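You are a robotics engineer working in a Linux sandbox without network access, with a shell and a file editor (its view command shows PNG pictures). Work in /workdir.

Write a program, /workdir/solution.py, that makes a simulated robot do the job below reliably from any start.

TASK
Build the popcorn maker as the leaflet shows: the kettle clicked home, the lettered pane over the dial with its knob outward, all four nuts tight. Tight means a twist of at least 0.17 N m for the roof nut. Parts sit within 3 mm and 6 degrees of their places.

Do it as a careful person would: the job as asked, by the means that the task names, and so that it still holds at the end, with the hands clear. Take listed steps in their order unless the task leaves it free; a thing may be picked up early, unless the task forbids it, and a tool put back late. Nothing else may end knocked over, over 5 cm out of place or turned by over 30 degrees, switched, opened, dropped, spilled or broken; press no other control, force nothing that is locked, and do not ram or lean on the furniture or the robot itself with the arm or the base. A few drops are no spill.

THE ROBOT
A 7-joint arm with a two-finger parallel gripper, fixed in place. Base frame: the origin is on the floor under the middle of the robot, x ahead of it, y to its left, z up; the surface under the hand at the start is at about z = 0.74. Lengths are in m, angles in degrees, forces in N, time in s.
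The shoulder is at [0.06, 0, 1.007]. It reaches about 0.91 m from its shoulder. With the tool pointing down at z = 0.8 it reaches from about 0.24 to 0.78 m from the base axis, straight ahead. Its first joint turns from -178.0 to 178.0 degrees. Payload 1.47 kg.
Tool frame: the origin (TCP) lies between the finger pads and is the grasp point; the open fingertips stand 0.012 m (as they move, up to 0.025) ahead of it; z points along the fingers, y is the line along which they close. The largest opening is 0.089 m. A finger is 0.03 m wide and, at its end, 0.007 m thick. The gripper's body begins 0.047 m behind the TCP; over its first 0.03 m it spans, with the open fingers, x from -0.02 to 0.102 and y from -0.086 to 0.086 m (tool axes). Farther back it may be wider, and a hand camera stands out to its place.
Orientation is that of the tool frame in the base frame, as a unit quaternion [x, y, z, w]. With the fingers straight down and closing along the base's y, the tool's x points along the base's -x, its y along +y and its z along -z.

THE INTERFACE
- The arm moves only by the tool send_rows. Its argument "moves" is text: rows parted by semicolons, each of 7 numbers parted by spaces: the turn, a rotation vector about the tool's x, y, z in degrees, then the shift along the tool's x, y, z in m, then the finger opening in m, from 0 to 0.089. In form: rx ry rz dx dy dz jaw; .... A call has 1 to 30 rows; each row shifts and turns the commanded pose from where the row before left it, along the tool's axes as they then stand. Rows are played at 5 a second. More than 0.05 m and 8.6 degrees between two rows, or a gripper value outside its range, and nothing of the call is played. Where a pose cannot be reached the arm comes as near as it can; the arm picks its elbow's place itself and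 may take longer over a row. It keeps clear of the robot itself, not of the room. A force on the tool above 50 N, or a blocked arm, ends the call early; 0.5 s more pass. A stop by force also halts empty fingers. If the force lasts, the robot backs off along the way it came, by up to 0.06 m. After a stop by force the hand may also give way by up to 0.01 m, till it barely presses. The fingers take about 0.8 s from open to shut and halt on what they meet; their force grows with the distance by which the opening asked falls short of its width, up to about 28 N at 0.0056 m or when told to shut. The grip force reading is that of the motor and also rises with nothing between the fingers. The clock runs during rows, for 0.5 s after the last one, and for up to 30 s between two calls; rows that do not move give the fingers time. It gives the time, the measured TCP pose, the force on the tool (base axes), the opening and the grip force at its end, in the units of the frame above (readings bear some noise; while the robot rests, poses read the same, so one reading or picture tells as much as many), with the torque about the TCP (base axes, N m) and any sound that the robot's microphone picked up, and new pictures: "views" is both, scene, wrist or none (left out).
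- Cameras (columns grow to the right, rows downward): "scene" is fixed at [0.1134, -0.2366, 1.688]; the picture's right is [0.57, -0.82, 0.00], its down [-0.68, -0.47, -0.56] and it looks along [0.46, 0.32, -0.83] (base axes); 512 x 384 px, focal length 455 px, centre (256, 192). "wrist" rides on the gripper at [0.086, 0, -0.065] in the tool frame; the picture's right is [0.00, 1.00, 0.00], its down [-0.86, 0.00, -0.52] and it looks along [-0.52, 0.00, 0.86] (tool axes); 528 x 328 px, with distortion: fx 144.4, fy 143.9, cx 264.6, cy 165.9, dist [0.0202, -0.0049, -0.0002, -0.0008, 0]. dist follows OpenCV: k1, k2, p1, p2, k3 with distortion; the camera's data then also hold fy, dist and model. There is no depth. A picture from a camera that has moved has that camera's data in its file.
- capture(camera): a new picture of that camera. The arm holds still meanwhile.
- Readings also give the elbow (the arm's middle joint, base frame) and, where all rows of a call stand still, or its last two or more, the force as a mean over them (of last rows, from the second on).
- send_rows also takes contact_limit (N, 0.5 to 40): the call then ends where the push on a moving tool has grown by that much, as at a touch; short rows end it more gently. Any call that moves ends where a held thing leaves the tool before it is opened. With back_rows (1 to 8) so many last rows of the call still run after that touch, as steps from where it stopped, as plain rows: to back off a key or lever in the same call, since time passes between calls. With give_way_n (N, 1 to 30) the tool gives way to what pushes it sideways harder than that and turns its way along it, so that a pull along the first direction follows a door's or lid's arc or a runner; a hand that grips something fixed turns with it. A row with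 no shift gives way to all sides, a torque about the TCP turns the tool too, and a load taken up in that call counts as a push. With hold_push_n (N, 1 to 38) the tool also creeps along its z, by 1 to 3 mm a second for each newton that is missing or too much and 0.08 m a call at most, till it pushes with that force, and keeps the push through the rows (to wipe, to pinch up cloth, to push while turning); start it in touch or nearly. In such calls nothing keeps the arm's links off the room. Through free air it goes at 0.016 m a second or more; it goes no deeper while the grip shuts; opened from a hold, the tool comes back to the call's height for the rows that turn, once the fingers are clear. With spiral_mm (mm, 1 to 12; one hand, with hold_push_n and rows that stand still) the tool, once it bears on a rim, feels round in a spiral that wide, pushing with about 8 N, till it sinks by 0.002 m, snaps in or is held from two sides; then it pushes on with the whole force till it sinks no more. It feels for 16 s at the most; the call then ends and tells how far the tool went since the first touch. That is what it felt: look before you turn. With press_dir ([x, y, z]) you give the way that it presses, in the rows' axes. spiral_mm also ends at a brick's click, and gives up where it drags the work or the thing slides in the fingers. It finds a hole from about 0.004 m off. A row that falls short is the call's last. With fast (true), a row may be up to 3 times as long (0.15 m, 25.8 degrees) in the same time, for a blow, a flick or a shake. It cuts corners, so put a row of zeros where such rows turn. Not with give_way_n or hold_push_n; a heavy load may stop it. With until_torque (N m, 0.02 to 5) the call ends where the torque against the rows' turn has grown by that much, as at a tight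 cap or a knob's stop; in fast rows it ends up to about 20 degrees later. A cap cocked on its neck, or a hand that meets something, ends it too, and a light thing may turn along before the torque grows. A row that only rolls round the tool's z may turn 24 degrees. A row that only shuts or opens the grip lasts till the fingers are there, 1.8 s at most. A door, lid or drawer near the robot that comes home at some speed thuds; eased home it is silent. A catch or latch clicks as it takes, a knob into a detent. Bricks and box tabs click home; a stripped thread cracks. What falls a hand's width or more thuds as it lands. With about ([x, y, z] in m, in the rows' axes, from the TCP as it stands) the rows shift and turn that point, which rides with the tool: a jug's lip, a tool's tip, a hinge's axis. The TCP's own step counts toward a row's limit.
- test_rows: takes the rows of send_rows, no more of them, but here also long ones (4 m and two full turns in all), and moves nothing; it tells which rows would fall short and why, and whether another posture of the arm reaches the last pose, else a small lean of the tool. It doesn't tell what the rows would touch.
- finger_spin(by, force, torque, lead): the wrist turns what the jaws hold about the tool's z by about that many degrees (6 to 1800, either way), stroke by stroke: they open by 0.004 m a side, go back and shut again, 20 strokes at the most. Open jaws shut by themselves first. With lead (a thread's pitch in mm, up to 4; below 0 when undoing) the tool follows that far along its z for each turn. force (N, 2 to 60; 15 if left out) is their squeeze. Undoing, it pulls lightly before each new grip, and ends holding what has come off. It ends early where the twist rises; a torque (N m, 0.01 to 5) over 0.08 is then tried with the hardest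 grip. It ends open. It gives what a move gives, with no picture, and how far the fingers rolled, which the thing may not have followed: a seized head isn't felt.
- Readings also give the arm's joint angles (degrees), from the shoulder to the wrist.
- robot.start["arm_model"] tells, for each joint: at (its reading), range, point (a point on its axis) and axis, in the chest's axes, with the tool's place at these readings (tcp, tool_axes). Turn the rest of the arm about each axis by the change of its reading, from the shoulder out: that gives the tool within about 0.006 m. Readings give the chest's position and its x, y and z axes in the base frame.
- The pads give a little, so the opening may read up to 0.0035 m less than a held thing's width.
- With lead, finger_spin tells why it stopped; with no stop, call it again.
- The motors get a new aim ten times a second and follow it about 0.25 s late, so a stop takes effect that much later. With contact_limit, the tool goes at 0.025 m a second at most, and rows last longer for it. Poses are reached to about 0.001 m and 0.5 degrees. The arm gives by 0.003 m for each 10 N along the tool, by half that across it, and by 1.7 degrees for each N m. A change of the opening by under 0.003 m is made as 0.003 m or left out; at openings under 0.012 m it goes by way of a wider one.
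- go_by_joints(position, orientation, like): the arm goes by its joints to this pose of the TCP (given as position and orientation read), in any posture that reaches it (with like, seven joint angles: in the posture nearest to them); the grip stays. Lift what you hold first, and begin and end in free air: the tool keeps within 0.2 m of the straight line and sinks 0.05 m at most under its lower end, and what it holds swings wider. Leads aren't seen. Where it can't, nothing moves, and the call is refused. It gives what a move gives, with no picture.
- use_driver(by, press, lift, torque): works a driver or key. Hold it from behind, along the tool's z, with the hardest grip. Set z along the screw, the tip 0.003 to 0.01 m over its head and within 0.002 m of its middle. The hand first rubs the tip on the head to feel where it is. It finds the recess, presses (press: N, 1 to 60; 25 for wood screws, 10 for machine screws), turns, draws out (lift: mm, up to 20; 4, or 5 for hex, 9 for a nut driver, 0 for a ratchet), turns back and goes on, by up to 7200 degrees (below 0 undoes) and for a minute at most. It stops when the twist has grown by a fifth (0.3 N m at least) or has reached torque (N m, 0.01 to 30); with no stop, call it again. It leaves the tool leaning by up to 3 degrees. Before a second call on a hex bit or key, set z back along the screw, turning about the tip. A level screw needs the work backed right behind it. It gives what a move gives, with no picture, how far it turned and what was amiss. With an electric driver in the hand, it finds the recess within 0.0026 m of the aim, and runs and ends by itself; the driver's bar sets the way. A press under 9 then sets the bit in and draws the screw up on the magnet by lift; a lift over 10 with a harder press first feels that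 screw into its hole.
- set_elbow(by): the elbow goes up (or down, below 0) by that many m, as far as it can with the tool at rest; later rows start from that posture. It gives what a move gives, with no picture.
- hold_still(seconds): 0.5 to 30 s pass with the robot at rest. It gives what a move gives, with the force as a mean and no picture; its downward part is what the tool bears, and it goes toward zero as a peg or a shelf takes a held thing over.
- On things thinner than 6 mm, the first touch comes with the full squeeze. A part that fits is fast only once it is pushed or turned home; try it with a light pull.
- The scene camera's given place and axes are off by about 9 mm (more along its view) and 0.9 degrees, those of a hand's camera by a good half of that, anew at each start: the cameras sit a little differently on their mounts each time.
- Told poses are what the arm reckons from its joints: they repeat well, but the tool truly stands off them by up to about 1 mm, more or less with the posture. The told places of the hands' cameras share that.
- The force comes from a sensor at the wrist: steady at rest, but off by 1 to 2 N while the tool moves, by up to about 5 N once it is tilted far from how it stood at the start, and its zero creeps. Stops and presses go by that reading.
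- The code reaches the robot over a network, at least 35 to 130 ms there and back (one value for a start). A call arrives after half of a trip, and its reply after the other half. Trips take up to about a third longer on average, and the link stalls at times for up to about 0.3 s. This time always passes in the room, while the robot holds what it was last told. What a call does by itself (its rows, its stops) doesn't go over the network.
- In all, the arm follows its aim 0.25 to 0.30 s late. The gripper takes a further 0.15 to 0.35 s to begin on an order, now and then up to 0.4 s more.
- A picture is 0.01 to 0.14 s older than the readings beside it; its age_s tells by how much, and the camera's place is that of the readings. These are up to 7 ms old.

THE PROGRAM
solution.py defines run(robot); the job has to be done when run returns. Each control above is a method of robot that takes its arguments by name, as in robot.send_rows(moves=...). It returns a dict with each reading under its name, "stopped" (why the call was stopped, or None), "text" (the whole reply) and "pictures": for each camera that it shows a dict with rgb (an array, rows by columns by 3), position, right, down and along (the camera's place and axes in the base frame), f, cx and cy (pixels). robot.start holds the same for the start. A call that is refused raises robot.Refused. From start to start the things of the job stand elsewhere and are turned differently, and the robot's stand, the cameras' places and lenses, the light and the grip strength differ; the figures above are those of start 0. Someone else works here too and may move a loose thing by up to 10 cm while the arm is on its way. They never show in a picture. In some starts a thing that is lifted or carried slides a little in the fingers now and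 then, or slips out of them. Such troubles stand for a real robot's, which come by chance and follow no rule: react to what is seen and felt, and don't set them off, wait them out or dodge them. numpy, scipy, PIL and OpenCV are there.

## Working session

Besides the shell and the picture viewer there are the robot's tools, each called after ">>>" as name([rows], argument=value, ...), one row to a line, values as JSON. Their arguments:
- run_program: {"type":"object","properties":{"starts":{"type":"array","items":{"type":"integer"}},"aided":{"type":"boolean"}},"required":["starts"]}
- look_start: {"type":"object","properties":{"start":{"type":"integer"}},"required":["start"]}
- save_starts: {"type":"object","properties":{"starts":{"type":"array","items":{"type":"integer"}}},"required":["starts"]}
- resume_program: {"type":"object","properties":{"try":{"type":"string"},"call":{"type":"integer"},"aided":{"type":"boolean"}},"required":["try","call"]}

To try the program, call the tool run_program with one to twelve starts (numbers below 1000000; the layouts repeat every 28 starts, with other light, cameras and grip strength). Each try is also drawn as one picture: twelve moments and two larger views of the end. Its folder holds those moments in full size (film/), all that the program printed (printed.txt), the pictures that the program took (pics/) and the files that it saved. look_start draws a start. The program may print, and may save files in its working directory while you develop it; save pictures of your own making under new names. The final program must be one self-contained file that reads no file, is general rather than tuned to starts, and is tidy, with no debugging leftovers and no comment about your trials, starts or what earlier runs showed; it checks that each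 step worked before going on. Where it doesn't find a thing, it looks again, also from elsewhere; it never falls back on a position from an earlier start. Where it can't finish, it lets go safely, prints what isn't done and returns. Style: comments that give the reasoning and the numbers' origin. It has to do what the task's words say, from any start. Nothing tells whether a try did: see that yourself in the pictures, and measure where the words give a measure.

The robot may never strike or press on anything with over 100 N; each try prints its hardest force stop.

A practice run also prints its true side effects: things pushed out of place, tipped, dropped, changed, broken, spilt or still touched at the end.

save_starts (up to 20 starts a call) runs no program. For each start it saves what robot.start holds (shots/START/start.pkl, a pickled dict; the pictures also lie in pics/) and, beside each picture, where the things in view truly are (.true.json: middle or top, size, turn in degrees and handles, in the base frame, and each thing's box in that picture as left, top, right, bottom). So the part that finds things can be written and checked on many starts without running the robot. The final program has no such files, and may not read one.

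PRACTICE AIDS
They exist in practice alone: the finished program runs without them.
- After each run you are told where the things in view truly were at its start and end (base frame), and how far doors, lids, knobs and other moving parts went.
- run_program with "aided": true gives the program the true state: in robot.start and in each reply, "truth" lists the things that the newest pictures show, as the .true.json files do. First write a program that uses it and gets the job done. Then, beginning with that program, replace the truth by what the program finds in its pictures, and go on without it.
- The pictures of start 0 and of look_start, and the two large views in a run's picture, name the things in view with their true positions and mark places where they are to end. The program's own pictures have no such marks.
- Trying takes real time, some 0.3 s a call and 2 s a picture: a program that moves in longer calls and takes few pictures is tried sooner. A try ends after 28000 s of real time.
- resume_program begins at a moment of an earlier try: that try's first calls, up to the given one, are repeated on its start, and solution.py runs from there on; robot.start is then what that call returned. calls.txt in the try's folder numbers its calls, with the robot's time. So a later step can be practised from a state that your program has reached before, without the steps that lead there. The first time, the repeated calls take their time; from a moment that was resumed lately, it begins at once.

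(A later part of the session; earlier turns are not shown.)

```bash
cd /workdir && cat dev/p8_job.py
```

```text
# ---------------------------------------------------------------------------- the job

RODS = [quarter((ROD, ROD, 0)) for quarter in QUARTERS]

# The leaflet's steps, each with its seats in the base's frame, whose x axis points to the
# dial. The heights are those at which the parts rest when they are home.
STEPS = [(CATCHER, [Pose()]),
         (KETTLE, [Pose(0.028 * Z)]),
         (STIRRER, [Pose(0.040 * Z)]),
         (LID, [Pose(0.070 * Z)]),
         (POST, [Pose(rod - 0.004 * Z) for rod in RODS]),
         (PANE, [upright(ROD * level(side), side - 90) for side in (90, 180, 270)]),
         (HATCH, [upright(ROD * X, -90)]),
         (ROOF, [Pose(POST_TOP * Z)]),
         (NUT, [Pose(rod + 0.125 * Z) for rod in RODS])]

SLIDE = 0.02  # about the most that a part can slide in the fingers and still be held

# Places to try for a pane, along and across its slot, which takes it from about 1 mm off.
SEARCH = 0.001 * np.array([(0, 0), (1.2, 0), (-1.2, 0), (0, 1), (0, -1), (1.2, 1), (-1.2, -1),
                           (1.2, -1), (-1.2, 1), (2.5, 0), (-2.5, 0), (0, 2), (0, -2)])


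class Job(Bench):
    """Builds the parts in, one after another."""

    def free_spots(self, part, keep_clear=()):
        """A few flat places within easy reach that have room for the hand round them."""
        spots = flat_grid((0.38, -0.45), (0.62, 0.45), 0.02).reshape(-1, 3)
        spots = spots[(np.abs(self.floor.beyond(spots)) > part.sort.radius + 0.012)
                      & (np.abs(np.hypot(*spots.T[:2]) - 0.52) < 0.1)
                      & (self.floor.beyond(spots) < 0.14)]
        taken = np.vstack([self.obstacles(but=part), *keep_clear])
        room = np.array([flat_distance(taken, spot).min() for spot in spots]) - part.sort.radius
        cost = flat_distance(spots, part.middle()) - 5 * np.minimum(room, 0.08)
        chosen = []
        for spot in spots[np.argsort(cost)]:
            if all(flat_distance(spot, other) > 0.06 for other in chosen):
                chosen.append(spot)
        return chosen[:8]

    def shift(self, part, keep_clear=()):
        """Stands a part on a free flat spot; failing that, lays it there turned sideways."""
        sort, spots = part.sort, self.free_spots(part, keep_clear)
        standing = [self.floor.rest(sort, spot, turn(yaw * Z)) for spot in spots for yaw in ROUND]
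        choice = self.plan(part, standing, sort.all_grips, 0.02)
        if choice is None and part.pose.tilt > 30:
            now = heading_of(part.pose.R[:, 2])
            lying = [self.floor.rest(sort, spot,
                                     turn((heading_of(spot) + way - now) * Z) @ part.pose.R)
                     for spot in spots for way in (-120, -90, 90, 120)]
            others = self.obstacles(but=part)
            lying = [pose for pose in lying
                     if any(self.drawback(pose @ grip.tool, grip.width + 0.016, others, 0.05) < 4
                            for grip in sort.all_grips if 120 < grip.tool.tilt < 140)]
            choice = self.plan(part, lying, sort.all_grips, 0.02)
        if choice is None:
            raise Failed(f"the hand cannot get at the {sort.name}")
        self.pick(part, choice[0])
        self.set_down(choice[1])

    def draw_base_nearer(self):
        """Slides the base by its pedestal until the hand can stand upright over every rod."""
        def spare(pose):
            axes = hand_axes(heading_of(pose.p))
            return min(wrist_state(Pose(pose(rod + 0.17 * Z), axes))[0] for rod in RODS)

        arm, base = self.arm, self.base
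        inward = -level(heading_of(base.pose.p - SHOULDER))
        front, way = max(base.points(), key=lambda point: point @ inward), 0.0
        # It stays on the mat, and less than 0.05 m from where it stood.
        while (spare(base.pose + way * inward) < 0.04 and way + self.drawn < 0.043
               and self.floor.beyond(front + way * inward) < -0.008):
            way += 0.004
        log('draw', way, spare(base.pose), spare(base.pose + way * inward))  #dev
        if way < 0.01:
            return
        goal = base.pose + way * inward
        path = np.vstack([base.points(), goal(BASE.body)])
        for part in [part for part in self.parts if not part.built]:
            if flat_distance(path, part.middle()).min() < part.sort.radius + 0.015:
                if not self.inspect(part):
                    raise Failed(f"the {part.sort.name} is no longer where it was")
                self.shift(part, [path])
        choice = self.plan(base, [goal], BASE.grips, 0.02)
        if choice is None:
            raise Failed("the hand cannot get at the base")
        self.approach(base, choice[0])
        self.close_on(base, choice[0])
        self.drawn += way
        # Aiming a little higher takes weight off its feet, so that it slides and does not tip.
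        arm.push(arm.aim + 0.005 * Z)
        arm.push(arm.aim + way * inward, step=0.005)
        arm.push(arm.aim + -0.005 * Z)
        self.release()
        base.pose = goal
        self.measure_base(self.close_looks(base))

    def fetch(self, sort, vacant):
        """Picks up a part so that it can go into a vacant seat. Gives its pose in that seat."""
        seats = [seat @ upright((0, 0, 0), yaw) for seat in vacant for yaw in sort.yaws]
        for _ in range(4):
            part = self.seek(sort)
            goals = [self.base.pose @ each for each in seats]
            # How a tipped part sits in the fingers is too uncertain for fitting it.
            steady = sort in PANES or part.pose.tilt < 4
            choice = steady and self.plan(part, goals, sort.grips, sort.stroke)
            if choice:
                self.pick(part, choice[0])
                return seats[goals.index(choice[1])]
            if sort in PANES:
                break
            self.shift(part)
        raise Failed(f"the {sort.name} cannot be taken so that it fits")

    def line_up(self, seat):
        """Holds the part over the mouth of its seat, by a fresh look at both."""
        sort = self.held.sort
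        hover = (sort.stroke + SLIDE) * Z
        self.travel(self.base.pose @ seat @ self.hold.inverse() + hover, rest=1)
        _DEV['tag'] = 'hover ' + sort.name  #dev
        view = self.watch_held()
        if sort is not ROOF:  # the roof hides the deck
            self.measure_base([view], 0.0005)
        tool = self.base.pose @ seat @ self.hold.inverse()
        if self.drawback(tool, self.grip.width + 0.004, self.obstacles(), sort.stroke) == np.inf:
            raise Failed(f"the {sort.name} has slid too far in the fingers")
        self.arm.go(tool + hover)

    def enter(self, goal):
        """Brings the held part from above into the mouth of its seat, or onto its rim."""
        arm, stroke = self.arm, self.held.sort.stroke
        tool = goal @ self.hold.inverse() + stroke * Z
        if arm.push(tool + 0.004 * Z, step=0.004, contact_limit=3):
            arm.settle(tool + 0.004 * Z, point=self.hold.p, tries=4)
            return arm.push(arm.aim + -0.009 * Z, step=0.0015, contact_limit=2)
        return False

    def gauge(self, goal):
        """Feels how a pane has slid and turned in the fingers, by touching it on two rods."""
        arm, edge = self.arm, []
        for end in (-1, 1):
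            tool = goal @ Pose((0.018 * end, 0, ROD_TOP)) @ self.hold.inverse()
            arm.go(tool + SLIDE * Z)
            if arm.push(tool + -0.010 * Z, step=0.0015, contact_limit=2):
                raise Failed(f"the {self.held.sort.name} misses the rods")
            edge.append((arm.tool @ self.hold).inverse()(goal((ROD * end, 0, ROD_TOP))))
            arm.go(tool + SLIDE * Z)
        (x, _, z), rise_of_middle = edge[1] - edge[0], np.mean(edge, 0)[2]
        change = np.array([0, 0, rise_of_middle, 0, -np.degrees(np.arctan(z / x)), 0])
        log('  gauge', round(change[2] * 1e3, 1), round(change[4], 2))  #dev
        self.hold = moved(self.hold, change, self.hold @ Pose(self.grip.spot))

    def enter_slot(self, goal, mouth):
        """Finds the slot for the held pane, `mouth` above its goal, by touching lightly.

        Pressing and feeling round would not do: a push on one corner turns it in the fingers.
        """
        arm, up = self.arm, goal.R[:, 2]
        for along, across in SEARCH:
            arm.go(arm.aim + 0.003 * up)
            arm.settle(goal @ Pose((along, across, mouth + 0.003)) @ self.hold.inverse(),
                       point=self.hold.p, tries=4)
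            arm.push(arm.aim + -0.011 * up, step=0.001, contact_limit=2)
            if self.above(goal) < mouth - 0.0025:
                log('  entered', along, across)  #dev
                return True
        return False

    def wiggle(self):
        """Presses lightly and turns the part to and fro, for its corners to find their way."""
        tool, axis = self.arm.aim, Pose((self.arm.aim @ self.hold).p)
        poses = [moved(tool, np.array([0, 0, 0, 0, 0, yaw]), axis)
                 for yaw in (1, 2, 3, 2, 1, 0, -1, -2, -3, -2, -1, 0)]
        self.arm.play(poses, hold_push_n=3, press_dir=(-tool.R[2]).tolist())

    def lower(self, goal):
        """Pushes the held part down, gently, feeling round if it sticks. True if it seems home."""
        arm, sort = self.arm, self.held.sort
        # A long part that stops a little short may only have slid, and cannot fall from there.
        slack = SLIDE if sort.stroke > 0.1 else 0.0025
        remedies = [lambda: self.feel(3, spiral=3), self.wiggle, lambda: self.feel(3, spiral=5)]
        for _ in range(12):
            left = self.above(goal)
            log('  above', round(left * 1e3, 1), 'side', np.round(((arm.tool @ self.hold).p - goal.p)[:2] * 1e3, 1))  #dev
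            arm.push(arm.aim + -(left + 0.003) * Z, step=0.004 if left > 0.02 else 0.002,
                     contact_limit=5)
            stuck = self.above(goal) > left - 0.002
            if stuck and self.above(goal) > slack:
                self.watch_held()
            if self.above(goal) < (slack if stuck else 0.0025):
                log('  home', round(self.above(goal) * 1e3, 1), 'side', np.round(((arm.tool @ self.hold).p - goal.p)[:2] * 1e3, 1))  #dev
                return True
            if stuck:
                if sort in PANES or not remedies:
                    break
                remedies.pop(0)()
        return False

    def insert(self, goal):
        """Takes the held part from above its seat down into it. True if it seems home."""
        sort = self.held.sort
        if sort in PANES:
            self.gauge(goal)
            self.arm.go(goal @ self.hold.inverse() + (ROD_TOP + 0.005) * Z)
            self.arm.push(self.arm.aim + -0.010 * Z, contact_limit=2)
            return self.enter_slot(goal, POST_TOP) and self.lower(goal)
        entered = self.enter(goal)
        if sort is NUT:
            return self.screw_down(goal)
        if not entered and self.above(goal) > max(0.0025, sort.stroke - 0.006):
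            self.feel(3, spiral=3)
        return self.lower(goal)

    def lift_out(self, goal):
        rest = self.held.sort.stroke + 0.015 - self.above(goal)
        if rest > 0 and not self.arm.push(self.arm.aim + rest * Z, step=0.004, contact_limit=10):
            raise Failed(f"the {self.held.sort.name} is stuck")

    def excess(self, part):
        """How far a part stands above where it is thought to be, felt with the shut fingers."""
        # On the pin in the kettle, on the catcher's wall, and else on top. One fingertip does
        # it, so that nothing wedges between the two; at a post their edge passes by the rod.
        spots = {KETTLE: 0.036 * Z, CATCHER: self.grip.spot + 0.008 * Z}
        felt = self.touch(part.pose(spots.get(part.sort, part.sort.height * Z)),
                          0.021 * X if part.sort is POST else 0.0035 * Y)
        if felt is None:
            self.lost = True
            raise Failed(f"the {part.sort.name} is not in its place")
        return felt

    def click(self):
        """Presses the kettle, which the shut fingers touch, until it is heard to snap home."""
        for force in (24, 32):  # its catch takes about 20 N
            if "snap" not in self.arm.sounds:
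                self.feel(force)
        return "snap" in self.arm.sounds

    def screw_down(self, goal):
        """Spins the held nut, which rests on its rod, until it is tight."""
        arm = self.arm
        log('  nut rests', round(self.above(goal) * 1e3, 1))  #dev
        # On its thread a nut rests 0.005 m above its seat; higher, it is on the rod's end.
        if self.above(goal) > 0.0065:
            self.feel(3, spiral=3)
            log('  nut rests', round(self.above(goal) * 1e3, 1))  #dev
        if not 0.002 < self.above(goal) < 0.007:
            return False
        arm.loaded = False  # the fingers let go between strokes
        for _ in range(5):
            # The pitch is 1 mm. The twist asked is half as much again as the 0.17 N m needed.
            arm.call("finger_spin", by=1440, lead=1.0, torque=0.25, force=15)
            if arm.stopped:
                break
        return "torque asked" in str(arm.stopped)

    def build_in(self, sort, vacant):
        """Puts one part into one of the vacant seats, and strikes that off the list."""
        seat = self.fetch(sort, vacant)
        part, arm, inside = self.held, self.arm, False
        for _ in range(3):
            if not inside:
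                self.line_up(seat)
            goal = self.base.pose @ seat
            arm.sounds.clear()
            if not (self.lower(goal) if inside else self.insert(goal)):
                self.lift_out(goal)
                inside = False
                continue
            self.release()
            part.pose = goal + (part.pose(self.grip.spot) - goal(self.grip.spot)) * (1, 1, 0)
            excess = self.excess(part)
            home = excess < 0.004 and self.click() if sort is KETTLE else excess < 0.002
            arm.go(arm.aim + 0.02 * Z, step=0.01)
            if home:
                part.pose, part.built = goal, True
                vacant.remove(min(vacant, key=lambda each: flat_distance(each.p, seat.p)))
                return
            part.pose = part.pose + excess * Z
            arm.grip(self.grip.width + 0.006)
            self.close_on(part, self.grip)
            inside = sort.stroke > 0.1
            if inside:
                self.wiggle()
            else:
                self.lift_out(goal)
        raise Failed(f"the {sort.name} does not go home")

    def put_away(self):
        """Sets the held part down where it is safe: a pane in a rack, others on a free spot."""
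        arm, part = self.arm, self.held
        arm.push(self.above_all(arm.aim), step=0.005, contact_limit=10)
        self.watch_held()
        if part.sort in PANES:
            full = [each.rack for each in self.parts
                    if each.sort in PANES and not each.built and each is not part]
            racks = [each for each in self.parts if each.sort is RACK and each not in full]
            # Leaning toward the robot, as the slot allows, it comes within reach more easily.
            goals = [rack.pose @ quarter @ Pose(R=turn(lean * X))
                     for rack in racks for quarter in QUARTERS[::2] for lean in (0, -4, 4)]
        else:
            goals = [self.floor.rest(part.sort, spot, turn(yaw * Z))
                     for spot in self.free_spots(part) for yaw in ROUND]
        others = self.obstacles()
        goal = min(goals, key=lambda goal: self.drawback(goal @ self.hold.inverse(),
                                                         self.grip.width + 0.006, others, 0.03))
        if part.sort not in PANES:
            return self.set_down(goal)
        self.travel(goal @ self.hold.inverse() + (RACK.height + 0.01) * Z)
        if not self.enter_slot(goal, RACK.height):
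            raise Failed(f"the {part.sort.name} does not go into a rack")
        arm.push(goal @ self.hold.inverse(), contact_limit=3)
        self.release()
        part.rack = racks[goals.index(goal) // 6]

    def let_go(self):
        """Frees the hand and takes it up clear."""
        arm = self.arm
        if self.held and self.held is not self.base and arm.loaded and arm.gap > 0.001:
            try:
                self.put_away()
            except Failed:
                # Whatever is below, it is better set on that than dropped.
                arm.loaded, self.lost = False, True
                arm.push(arm.aim.at_height(TABLE + 0.03), step=0.005, contact_limit=3)
        self.held, arm.loaded = None, False
        arm.grip(min(OPEN, arm.gap + 0.008))
        arm.push(arm.aim + 0.03 * Z, step=0.005, contact_limit=10)
        self.withdraw()

    def attempt(self, step, *arguments):
        """Tries a step a few times, looking afresh after each mishap."""
        for again in range(5):
            try:
                if again:
                    self.let_go()
                if self.lost or again > 1:
                    self.survey()
                step(*arguments)
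                return True
            except (Failed, self.arm.robot.Refused) as mishap:
                print(f"Mishap: {mishap}.")
                log('MISHAP', mishap)  #dev
        return False


def run(robot):
    job = Job(robot)
    left = [(sort, list(seats)) for sort, seats in STEPS]
    left = job.restore(left)  #dev
    if job.attempt(job.draw_base_nearer):
        job.checkpoint(left)  #dev
        while left and job.attempt(job.build_in, *left[0]):
            left = [(sort, vacant) for sort, vacant in left if vacant]
            job.checkpoint(left)  #dev
    try:
        job.let_go()
    except (Failed, robot.Refused) as mishap:
        print(f"The hand may not be clear: {mishap}.")
    if left:
        print("Not built in: " + ", ".join(f"{len(seats)} {sort.name}" for sort, seats in left) + ".")
    else:
        print("The popcorn maker is built.")
#<dev
import pickle as _pk, glob as _gl, traceback as _tb
_SORTS = {s.name: s for s in (BASE, CATCHER, KETTLE, STIRRER, LID, POST, RACK, PANE, HATCH, ROOF, NUT)}
def _checkpoint(s, left):
    k = 17 - sum(len(v) for _, v in left); log('=== done', k, left and left[0][0].name); P = lambda p: (p.p, p.R)
    _pk.dump(dict(k=k, left=[(q.name, [P(x) for x in v]) for q, v in left], t=s.arm.reply['time'], tcp=s.arm.tool.p, mount=s.mount, aim=P(s.arm.aim), jaw=s.arm.jaw, call=_DEV['call'], floor=P(s.floor.pose), leaflet=s.leaflet, surveys=s.surveys,
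        parts=[(p.sort.name, P(p.pose), p.built, s.parts.index(p.rack) if hasattr(p, 'rack') and p.rack in s.parts else None) for p in s.parts]), open(f"ck_{k:02d}_c{_DEV['call']}.pkl", 'wb'))
def _restore(s, left):
    if s.arm.reply['time'] < 1: return left
    for f in sorted(_gl.glob('/workdir/runs/*/ck_*.pkl'))[::-1]:
        d = _pk.load(open(f, 'rb'))
        if 'floor' in d and abs(d['t'] - s.arm.reply['time']) < 0.3 and np.allclose(d['tcp'], s.arm.tool.p, atol=3e-4):
            s.mount, s.arm.aim, s.arm.jaw, _DEV['call'], s.leaflet, s.surveys, s.drawn = d['mount'], Pose(*d['aim']), d['jaw'], d['call'], d['leaflet'], d['surveys'], 1
            s.lost = False; s.floor = Floor.__new__(Floor); s.floor.pose = Pose(*d['floor'])
            s.parts = [Part(_SORTS[n], Pose(*p)) for n, p, _, _ in d['parts']]
            for part, (_, _, built, rack) in zip(s.parts, d['parts']):
                part.built = built
                if rack is not None: part.rack = s.parts[rack]
            s.base = s.parts[0]; return [(_SORTS[n], [Pose(*x) for x in v]) for n, v in d['left']]
    raise Exception('no checkpoint')
Job.checkpoint, Job.restore, _run = _checkpoint, _restore, run
def run(robot):
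    try: _run(robot)
    except Exception: log(_tb.format_exc()); print(_tb.format_exc()[-200:])
#>dev
```

```bash
cd /workdir && cat dev/p7_look.py
```

```text
# ---------------------------------------------------------------------------- looking

KIT = {ROOF: 1, CATCHER: 1, POST: 4, RACK: 4, KETTLE: 1, LID: 1, NUT: 4, STIRRER: 1}


def nearest_views(views, place, count=4):
    point = place + MAT * Z
    shown = [view for view in views if view.shows(view.project([point]))[0]]
    return sorted(shown or views, key=lambda view: flat_distance(view.camera.p, point))[:count]


class Bench(Hand):
    """Knows where everything is, and looks again when it is not."""

    def __init__(self, robot):
        super().__init__(robot)
        self.base = None
        self.surveys = 0
        self.lost = True  # whether a survey is due
        self.drawn = 0.0  # how far the base has been slid

    def overview(self):
        """Eight pictures that cover the table; each time from somewhat different places."""
        self.arm.jaw, offset = OPEN, 0.06 * ((self.surveys + 1) % 3 - 1)
        self.surveys += 1
        _DEV['tag'] = 'survey'  #dev
        across = np.array([0.44, 0.20, -0.04, -0.28]) + offset
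        return ([self.look(np.array([0.50, y, 1.09]), 0, 8) for y in across]
                + [self.look(np.array([0.69, y, 1.09]), 0, 25) for y in across[::-1]])

    def calibrate(self, views):
        """Fits the base and the camera's mount together to pictures with the hand turned."""
        base, mount = self.base.pose, self.mount
        _DEV['tag'] = 'calibrate'  #dev
        azimuth = heading_of(base.p - SHOULDER)
        close = [self.look(base.p + out * level(azimuth + way) + 0.24 * Z, azimuth + way, lean)
                 for way, lean, out in ((100, 0, 0.11), (50, 28, 0), (0, 0, 0.08), (-50, 28, 0),
                                        (-100, 0, 0.11))]
        # First only the deck's rim, which cannot be mistaken; then its sockets too.
        for edges, reaches in ((base_outline(Z)[:64], (12, 10, 8, 6, 4)),
                               (base_outline(Z), (2, 1.5, 1.2))):
            def model(x, fresh):
                seen = placed(edges, moved(base, x[:6], Pose(base.p)))
                return [(view.mount_at(mount + x[6:]), seen) for view in close]

            x, quality = fit_edges(model, (0.01, 0.01, 0.004, 0, 0, 3, 0.01, 0.01, 0.01, 1, 1, 1),
                                   reaches)
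            base, mount = moved(base, x[:6], Pose(base.p)), mount + x[6:]
        log('cal', base, mount, quality)  #dev
        if quality < 0.6:
            raise Failed("the pictures of the base do not agree")
        self.base.pose, self.mount = base, mount
        for view in views + close:
            view.mount_at(mount).mask_hand()
        return close

    def move_base(self, pose):
        change = pose @ self.base.pose.inverse()
        for part in self.parts:
            if part.built:
                part.pose = change @ part.pose

    def find_base(self, views):
        survey = Survey(views)
        floor = self.floor or Floor(survey)
        place = survey.candidates(BASE, 1)[0]
        score, base = recognise(nearest_views(views, place), [BASE], place, floor)
        if score < 0.35:
            raise Failed("the base was not found")
        return base.pose

    def front_view(self, base):
        """A picture of the base's near face, which the others show only at a glancing angle."""
        toward_robot = level(heading_of(SHOULDER - base.p))
        face = base.p + 0.08 * toward_robot - 0.025 * Z
        return self.look_at(face[None], face + 0.12 * toward_robot + 0.22 * Z)

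    def survey(self):
        """Looks over the table and finds all that is not built in yet."""
        self.start_afresh()
        views = self.overview()
        if self.floor is None:
            self.base = Part(BASE, self.find_base(views))
            self.base.built, self.parts = True, [self.base]
            views += self.calibrate(views)
            views.append(self.front_view(self.base.pose))
            self.base.pose = toward_dial(views, self.base.pose)
        elif self.base_likeness(nearest_views(views, self.base.pose.p * (1, 1, 0))) < 0.4:
            pose = self.find_base(views)
            self.move_base(toward_dial(views + [self.front_view(pose)], pose))
            self.measure_base(self.close_looks(self.base))
        if self.floor is None:
            self.floor = Floor(Survey(views))
            self.leaflet = leaflet_points(self.maps(views), self.floor)
        self.find_parts(views)
        self.lost = False

    def maps(self, views):
        """Maps that end 0.1 m beside the mat: farther out are other people's things."""
        reach = np.array([0.0, self.floor.HALF[1] + 0.1])
        middle = self.floor.pose.p[:2]
        return Survey(views, middle - reach - (0.38, 0), middle + reach + (0.28, 0))

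    def find_parts(self, views):
        built = [part for part in self.parts if part.built]
        wanted = {sort: count - sum(part.sort is sort for part in built)
                  for sort, count in KIT.items()}
        self.parts, survey = built, self.maps(views)
        for sort in (ROOF, CATCHER, POST, RACK, KETTLE, LID, NUT):
            sorts = [sort]
            if sort is NUT:
                # Other brass would confuse the search for the small parts.
                sorts = [small for small in SMALL if wanted[small]]
                for view, part in itertools.product(views, self.parts):
                    if part.sort is POST:
                        view.hide(part.pose(corners([(-0.012, -0.012, 0), (0.012, 0.012, 0.126)])))
                survey = self.maps(views)
            count = sum(wanted[each] for each in sorts)
            places = survey.candidates(sort, count + 3, self.parts) if count else []
            found = [recognise(nearest_views(views, place), sorts, place, self.floor)
                     for place in places]
            for score, part in sorted(found, key=lambda result: -result[0]):
                if count and score > 0.3 and all(flat_distance(part.middle(), other.middle()) > 0.015
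                                                 for other in self.parts):
                    log('found', part.sort.name, part.pose, round(score, 2))  #dev
                    part.certainty = score
                    self.parts.append(part)
                    count -= 1
        for rack in [part for part in self.parts if part.sort is RACK]:
            pane = pane_in(nearest_views(views, rack.pose.p * (1, 1, 0), 6), rack.pose)
            # A clear pane is easily missed from afar, so only a close look may empty a rack.
            pane = pane or Part(PANE, rack.pose)
            pane.rack = rack
            self.parts.append(pane)

    def close_looks(self, part):
        """Pictures of a part from three sides."""
        self.arm.jaw = OPEN
        self.withdraw()
        points = part.points()
        scale = 0.8 if part.sort in SMALL else 1.0
        over = part.middle() * (1, 1, 0) + (points[:, 2].max() + 0.135 * scale) * Z
        azimuth = heading_of(over - SHOULDER)
        offsets = [0.07 * scale * level(azimuth + way) for way in (60, -60, 180)]
        if part.sort in PANES:  # only its band shows well, and only from in front or behind
            points = points[points[:, 2] > points[:, 2].max() - 0.03]
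            back = azimuth + wrap(part.pose.yaw + 90 - azimuth, 180)
            offsets = [0.08 * level(back + way) for way in (0, -160, 160)]
        _DEV['tag'] = 'close ' + part.sort.name  #dev
        return [self.look_at(points, over + offset) for offset in offsets]

    def inspect(self, part):
        """Measures a loose part from near by. False if it is not where it was seen."""
        views = self.close_looks(part)
        if part.sort in PANES:
            part.rack.pose = recognise(views, [RACK], part.rack.pose.p, self.floor)[1].pose
            seen = pane_in(views, part.rack.pose)
        else:
            sorts = SMALL if part.sort in SMALL else [part.sort]
            score, seen = recognise(views, sorts, part.middle(), self.floor)
            log('inspect', seen.sort.name, seen.pose, round(score, 2), np.round((seen.middle() - part.middle()) * 1e3, 1))  #dev
            seen = seen if score > 0.4 else None
        if seen:
            part.sort, part.pose, part.certainty = seen.sort, seen.pose, 1.0
        for v in views: dbg(part.sort.name, v, placed(part.sort.outline(part.pose.inverse()(v.camera.p)), part.pose))  #dev
        return seen is not None

    def seek(self, sort):
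        """A loose part of a sort, freshly measured."""
        kin = next((family for family in (SMALL, PANES) if sort in family), [sort])
        for attempt in range(2):
            if attempt:
                self.survey()
            loose = [part for part in self.parts if part.sort in kin and not part.built]
            # The farthest first, while it has the most seats to choose from; then look-alikes.
            loose.sort(key=lambda part: -np.hypot(*part.pose.p[:2]) if part.sort is sort
                       else part.certainty)
            for part in loose:
                if not self.inspect(part):
                    self.parts.remove(part)
                    if PANE not in kin:
                        break  # it has been moved, and may now be in the way
                elif part.sort is sort:
                    return part
        raise Failed(f"no {sort.name} was found")

    def base_edges(self):
        """The base's outline; once the roof is on, that hides the deck and takes its place."""
        if any(part.sort is ROOF and part.built for part in self.parts):
            return lambda eye: placed(roof_outline(eye), Pose(POST_TOP * Z))
        return base_outline

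    def base_likeness(self, views):
        return likeness(views, self.base_edges(), self.base.pose)[0]

    def measure_base(self, views, sigma=0.003):
        pose, quality = fit_pose(views, self.base_edges(), self.base.pose,
                                 (sigma, sigma, 0, 0, 0, 600 * sigma))
        log('  base', pose, 'q', round(quality, 2), np.round((pose.p - self.base.pose.p) * 1e3, 1), round(wrap(pose.yaw - self.base.pose.yaw), 2))  #dev
        if quality < 0.4:
            self.lost = True
            raise Failed("the base is no longer where it was")
        self.move_base(pose)
```

```bash
cd /workdir && cat dev/p5_find.py
```

```text
# ---------------------------------------------------------------------------- finding

CELL = 0.002  # about one pixel of a picture from the height of the survey


def smear(image, kernel):
    return cv2.filter2D(image.astype(np.float32), -1, kernel.astype(np.float32),
                        borderType=cv2.BORDER_CONSTANT)


def flat_grid(low, high, step):
    xs, ys = (np.arange(a, b + step / 2, step) for a, b in zip(low[:2], high[:2]))
    return np.stack(np.meshgrid(xs, ys, [0.0], indexing="ij"), -1)[:, :, 0]


class Survey:
    """Maps of the table from above. Pictures laid on a level agree only on what is at it."""

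    def __init__(self, views, low=(0.24, -0.60), high=(0.92, 0.70)):
        self.views, self.field, self.layers = views, flat_grid(low, high, CELL), {}

    def layer(self, name, z):
        z = round(z / 0.004) * 0.004 if name == "edges" else z
        if (name, z) not in self.layers:
            total, count, points = 0, 0.05, self.field + z * Z
            for view in self.views:
                # Projecting every fourth cell is exact enough, and quicker.
                coarse = view.project(cv2.resize(points, None, fx=0.25, fy=0.25))
                pixels = cv2.resize(coarse, points.shape[1::-1])
                rgb = view.sample(pixels, how=cv2.INTER_LINEAR)
                # A steep look is sharper, and less is hidden from it.
                slant = flat_distance(points, view.camera.p) / (view.camera.p[2] - z)
                weight = (view.shows(pixels) / (1 + slant ** 2)).astype(np.float32)
                total += weight * (grain(rgb) if name == "edges" else colour(rgb, name))
                count += weight
            self.layers[name, z] = total / count
        return self.layers[name, z]

    def share(self, name, z, inner, outer):
        """The share of a colour in a ring round each place."""
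        radius = flat_distance(flat_grid((-outer, -outer), (outer, outer), CELL), np.zeros(3))
        kernel = (radius >= inner) & (radius <= outer)
        return smear(self.layer(name, z), kernel / kernel.sum())

    def match(self, edges):
        """How well edges that run about level match when shifted to each place."""
        score, levels = 0, np.round(edges[:, 2] / 0.004)
        for step in np.unique(levels):
            x, y, _, dx, dy, _, _ = edges[levels == step].T
            cells = np.round(np.array([x, y]) / CELL).astype(int)
            size = np.abs(cells).max()
            kernel = np.zeros((2 * size + 1,) * 2, complex)
            np.add.at(kernel, tuple(cells + size), -(dx + 1j * dy) ** 2 / len(edges))
            seen = self.layer("edges", step * 0.004)
            score += smear(seen.real, kernel.real) + smear(seen.imag, kernel.imag)
        return score

    def best(self, edges, poses):
        return np.max([self.match(placed(edges, pose)) for pose in poses], 0)

    def score(self, sort):
        """For each place, a score up to 1 that a part of this sort is there."""
        def yaws(z, end, step):
            return [upright(z * Z, yaw) for yaw in range(0, end, step)]

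        def round_rim(radius, height, tilt):
            # On the mat, on the table, or tipped over one of the mat's edges.
            poses = [Pose(MAT * Z), Pose(TABLE * Z)]
            poses += [Pose((TABLE + 0.006) * Z, turn(tilt * level(way))) for way in SQUARE]
            rim = ring(radius, height, 64)
            rims = [placed(rim, pose + -(pose.R @ Z * height / 2) * (1, 1, 0)) for pose in poses]
            return (np.max([self.match(edges) for edges in rims], 0)
                    * (1 - self.share("red", MAT + height, 0, 0.03)))

        if sort is BASE:
            return (self.best(base_outline(Z), yaws(MAT + DECK, 90, 5))
                    * self.share("pale", MAT + DECK, 0.03, 0.07))
        if sort is ROOF:
            return (self.best(roof_outline(Z), yaws(MAT - 0.002, 90, 5))
                    * self.share("red", MAT + 0.004, 0.058, 0.078))
        if sort is CATCHER:
            return self.best(catcher_outline(Z), yaws(MAT, 90, 9) + yaws(TABLE, 90, 9))
        if sort is KETTLE:
            return round_rim(0.0265, 0.048, 16)
        if sort is LID:
            return round_rim(0.029, 0.010, 11)
        if sort is POST:  # brass at the top and below it, but not above
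            top, below, above = (self.share("brass", MAT + z, 0, 0.008) for z in (0.12, 0.09, 0.17))
            return np.minimum(top, 1.3 * below) - 0.3 * above
        if sort in (NUT, STIRRER):
            return (self.share("brass", TABLE + 0.014, 0, 0.008)
                    - self.share("brass", TABLE + 0.014, 0.026, 0.032))
        return self.best(rack_outline(Z), yaws(MAT, 180, 6))

    def candidates(self, sort, count, taken=()):
        """The likeliest places for a part, away from one another and from parts `taken`."""
        score, places = self.score(sort), []
        for part in taken:
            low, high = part.sort.body.min(0)[:2], part.sort.body.max(0)[:2]
            local = part.pose.inverse()(self.field + part.middle()[2] * Z)[..., :2]
            score[((local > low) & (local < high)).all(-1)
                  & (flat_distance(self.field, part.middle()) < 1.5 * part.sort.radius)] = -1
        for _ in range(count):
            cell = np.unravel_index(np.argmax(score), score.shape)
            places.append(self.field[cell])
            log('   cand', sort.name, self.field[cell][:2], round(float(score[cell]), 2))  #dev
            score[flat_distance(self.field, self.field[cell]) < np.clip(sort.radius, 0.022, 0.04)] = -1
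        return places


class Floor:
    """The table and the mat on it."""

    HALF = np.array([0.140, 0.430])  # half the mat's size

    def __init__(self, survey):
        mat = cv2.morphologyEx((survey.layer("mat", MAT) > 0.6).astype(np.uint8), cv2.MORPH_OPEN,
                               np.ones((7, 7)))
        _, labels, stats, _ = cv2.connectedComponentsWithStats(cv2.dilate(mat, np.ones((15, 15))))
        cells = survey.field[(labels == 1 + np.argmax(stats[1:, cv2.CC_STAT_AREA])) & (mat > 0)]
        # The mat lies square to the table, and the table about square to the robot.
        middle = np.percentile(cells, (0.3, 99.7), axis=0).mean(0) + MAT * Z
        a, b = self.HALF
        ends = [(a, b, 0), (-a, b, 0), (-a, -b, 0), (a, -b, 0), (a, b, 0)]
        edges = np.vstack([line(p, q, 30) for p, q in zip(ends, ends[1:])])
        self.pose, _ = fit_pose(survey.views, lambda eye: edges, Pose(middle),
                                (0.01, 0.02, 0, 0, 0, 1), reaches=(8, 6, 4, 3, 2))

    def beyond(self, points):
        """How far points lie outside the mat; below 0 on it."""
        return (np.abs(self.pose.inverse()(points)[..., :2]) - self.HALF).max(-1)

    def outward(self, point):
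        """The heading in which the mat's nearest edge faces."""
        local = self.pose.inverse()(point)[:2]
        axis = np.argmax(np.abs(local) - self.HALF)
        return heading_of(self.pose.R[:, axis] * local[axis])

    def height(self, points, margin=0.0):
        return np.where(self.beyond(points) < margin, MAT, TABLE)

    def rest(self, sort, place, axes):
        """A part turned to these axes, its middle over `place`, lowered until it touches."""
        pose = Pose(place - axes @ sort.middle, axes)
        points = pose(sort.body)
        return pose + (self.height(points) - points[:, 2]).max() * Z

    def astride(self, sort, place):
        """Whether a part there may tip: its middle is not well over the mat, yet its foot is."""
        return -0.004 < self.beyond(place) < sort.radius + 0.004


def stances(sort, place, floor):
    """The ways in which a part may be turned where it rests."""
    period, step = sort.symmetry
    standing = [turn(yaw * Z) for yaw in range(0, period, step)]
    ways = list(standing)
    if sort.tumbles:
        ways += [turn(yaw * Z) @ turn(tilt * X) for yaw in ROUND for tilt in sort.tumbles]
    if floor.astride(sort, place) and sort.radius < 0.04:
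        hinge = level(floor.outward(place) + 90)
        ways += [turn(tilt * hinge) @ axes for tilt in (8, 13, 18) for axes in standing]
    return ways


def resemblance(views, sort, pose):
    """From 0 to 1. Glints hide the shape of small brass parts, so their colour counts too."""
    edges = likeness(views, sort.outline, pose)[0]
    return (edges + overlap(views, sort.pieces, pose, "brass")) / 2 if sort in SMALL else edges


def recognise(views, sorts, place, floor, span=0.008):
    """The part, within `span` of a place, that best matches the pictures, and how well."""
    shifts = flat_grid((-span, -span), (span, span), 0.002).reshape(-1, 3)
    guesses, results = [], []
    for sort in sorts:
        for axes in stances(sort, place, floor):
            scores = likeness(views, sort.outline, floor.rest(sort, place, axes), shifts)
            pose = floor.rest(sort, place + shifts[scores.argmax()], axes)
            guesses.append((resemblance(views, sort, pose), sort, pose))
    for _, sort, pose in sorted(guesses, key=lambda guess: -guess[0])[:5]:
        steady = pose.tilt < 1 or 89 < pose.tilt < 91
        sigma = (0.002, 0.002, 0, 0, 0, 5) if steady else (0.002, 0.002, 0.002, 4, 4, 5)
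        pose, _ = fit_pose(views, sort.outline, pose, sigma, about=Pose(pose(sort.middle)))
        # A free tilt always fits a little better, so it has to earn its place.
        results.append((resemblance(views, sort, pose) - (0 if steady else 0.02), Part(sort, pose)))
    log('   rec', [(p.sort.name[:3], round(float(s), 2), round(p.pose.tilt), round(p.pose.yaw)) for s, p in results])  #dev
    return max(results, key=lambda result: result[0])


def colour_at(views, points, name):
    """The share of a colour at some points, over the pictures that show them."""
    total, count = 0, 1e-6
    for view in views:
        pixels = view.project(points)
        total += (colour(view.sample(pixels), name) * view.shows(pixels)).sum()
        count += view.shows(pixels).sum()
    return total / count


def facing(views, pose, point, least):
    """The pictures taken from in front of a face whose normal is the x axis of `pose`."""
    return [view for view in views if unit(view.camera.p - pose(point)) @ pose.R[:, 0] > least]


def toward_dial(views, base):
    """The base's pose with its x axis toward the dial, which has a pale label on the red."""
    label = line((0.082, -0.05, -0.028), (0.082, 0.03, -0.028), 12)[:, :3]
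    plain = []
    for quarter in QUARTERS:
        face = base @ quarter
        plain.append(max([colour_at([view], face(label), "red")
                          for view in facing(views, face, label[6], 0.2)
                          if view.shows(view.project(face(label))).mean() > 0.8], default=0.6))
    log('  dial', np.round(plain, 2))  #dev
    # A face that no picture shows counts as the dial's if the other three are plain.
    order = np.argsort(plain)
    if plain[order[1]] - plain[order[0]] < 0.2:
        raise Failed("the dial was not found")
    return base @ QUARTERS[order[0]]


def pane_in(views, rack):
    """The pane that stands in a rack, or None."""
    results = []
    for sort in PANES:
        # The slot lets a pane lean by some degrees, and slide a little.
        shifts = np.outer(np.arange(-0.004, 0.005, 0.002), rack.R[:, 0])
        poses = [rack @ Pose(R=turn(lean * X)) for lean in np.arange(-6, 7)]
        scores = np.array([likeness(views, sort.outline, pose, shifts) for pose in poses])
        lean, shift = np.unravel_index(scores.argmax(), scores.shape)
        pose = poses[lean] + shifts[shift]
        pose, _ = fit_pose(views, sort.outline, pose, (0.002, 0.0005, 0, 1, 0, 1), about=pose)
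        front = [view for side in QUARTERS[1::2]
                 for view in facing(views, pose @ side, 0.109 * Z, 0.25)]
        band = pose(line((-0.04, 0, 0.110), (0.04, 0, 0.110), 12)[:, :3])
        red = colour_at(front, band, "red")
        # A side pane has a red band. The lettered one has a red knob, along its y axis.
        knob = [colour_at(views, pose([(0, y, 0.055)]), "red") for y in (0.010, -0.010)]
        marked = red if sort is PANE else (1 - red) * min(1, 2 * max(knob))
        results.append((likeness(views, sort.outline, pose)[0] * marked,
                        Part(sort, pose @ QUARTERS[2 * np.argmax(knob)])))
    score, pane = max(results, key=lambda result: result[0])
    log('   pane', pane.pose, [round(float(r[0]), 2) for r in results], np.round(knob, 2))  #dev
    return pane if score > 0.3 else None


def leaflet_points(survey, floor):
    """Points on the leaflet, which stands behind the mat, 0.26 m high and leaning back."""
    xs, ys = survey.field[:, 0, 0], survey.field[0, :, 1]
    behind = xs > floor.pose.p[0] + floor.HALF[0] + 0.008
    paper = survey.layer("pale", TABLE)[behind] > 0.5
    feet = np.where(paper[:40].mean(0) > 0.35, xs[behind][paper.argmax(0)], np.nan)
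    if np.isnan(feet).all():
        return np.zeros((0, 3))
    foot = np.nanmedian(feet)
    ys = ys[ndimage.uniform_filter1d((np.abs(feet - foot) < 0.015) * 1.0, 21) > 0.5]
    if len(ys) == 0:
        return np.zeros((0, 3))
    log('  leaflet', foot, ys.min(), ys.max())  #dev
    return np.array([(foot + 0.5 * z, y, TABLE + z) for z in spread(0, 0.26, 0.01)
                     for y in spread(ys.min() - 0.01, ys.max() + 0.01, 0.01)])
```

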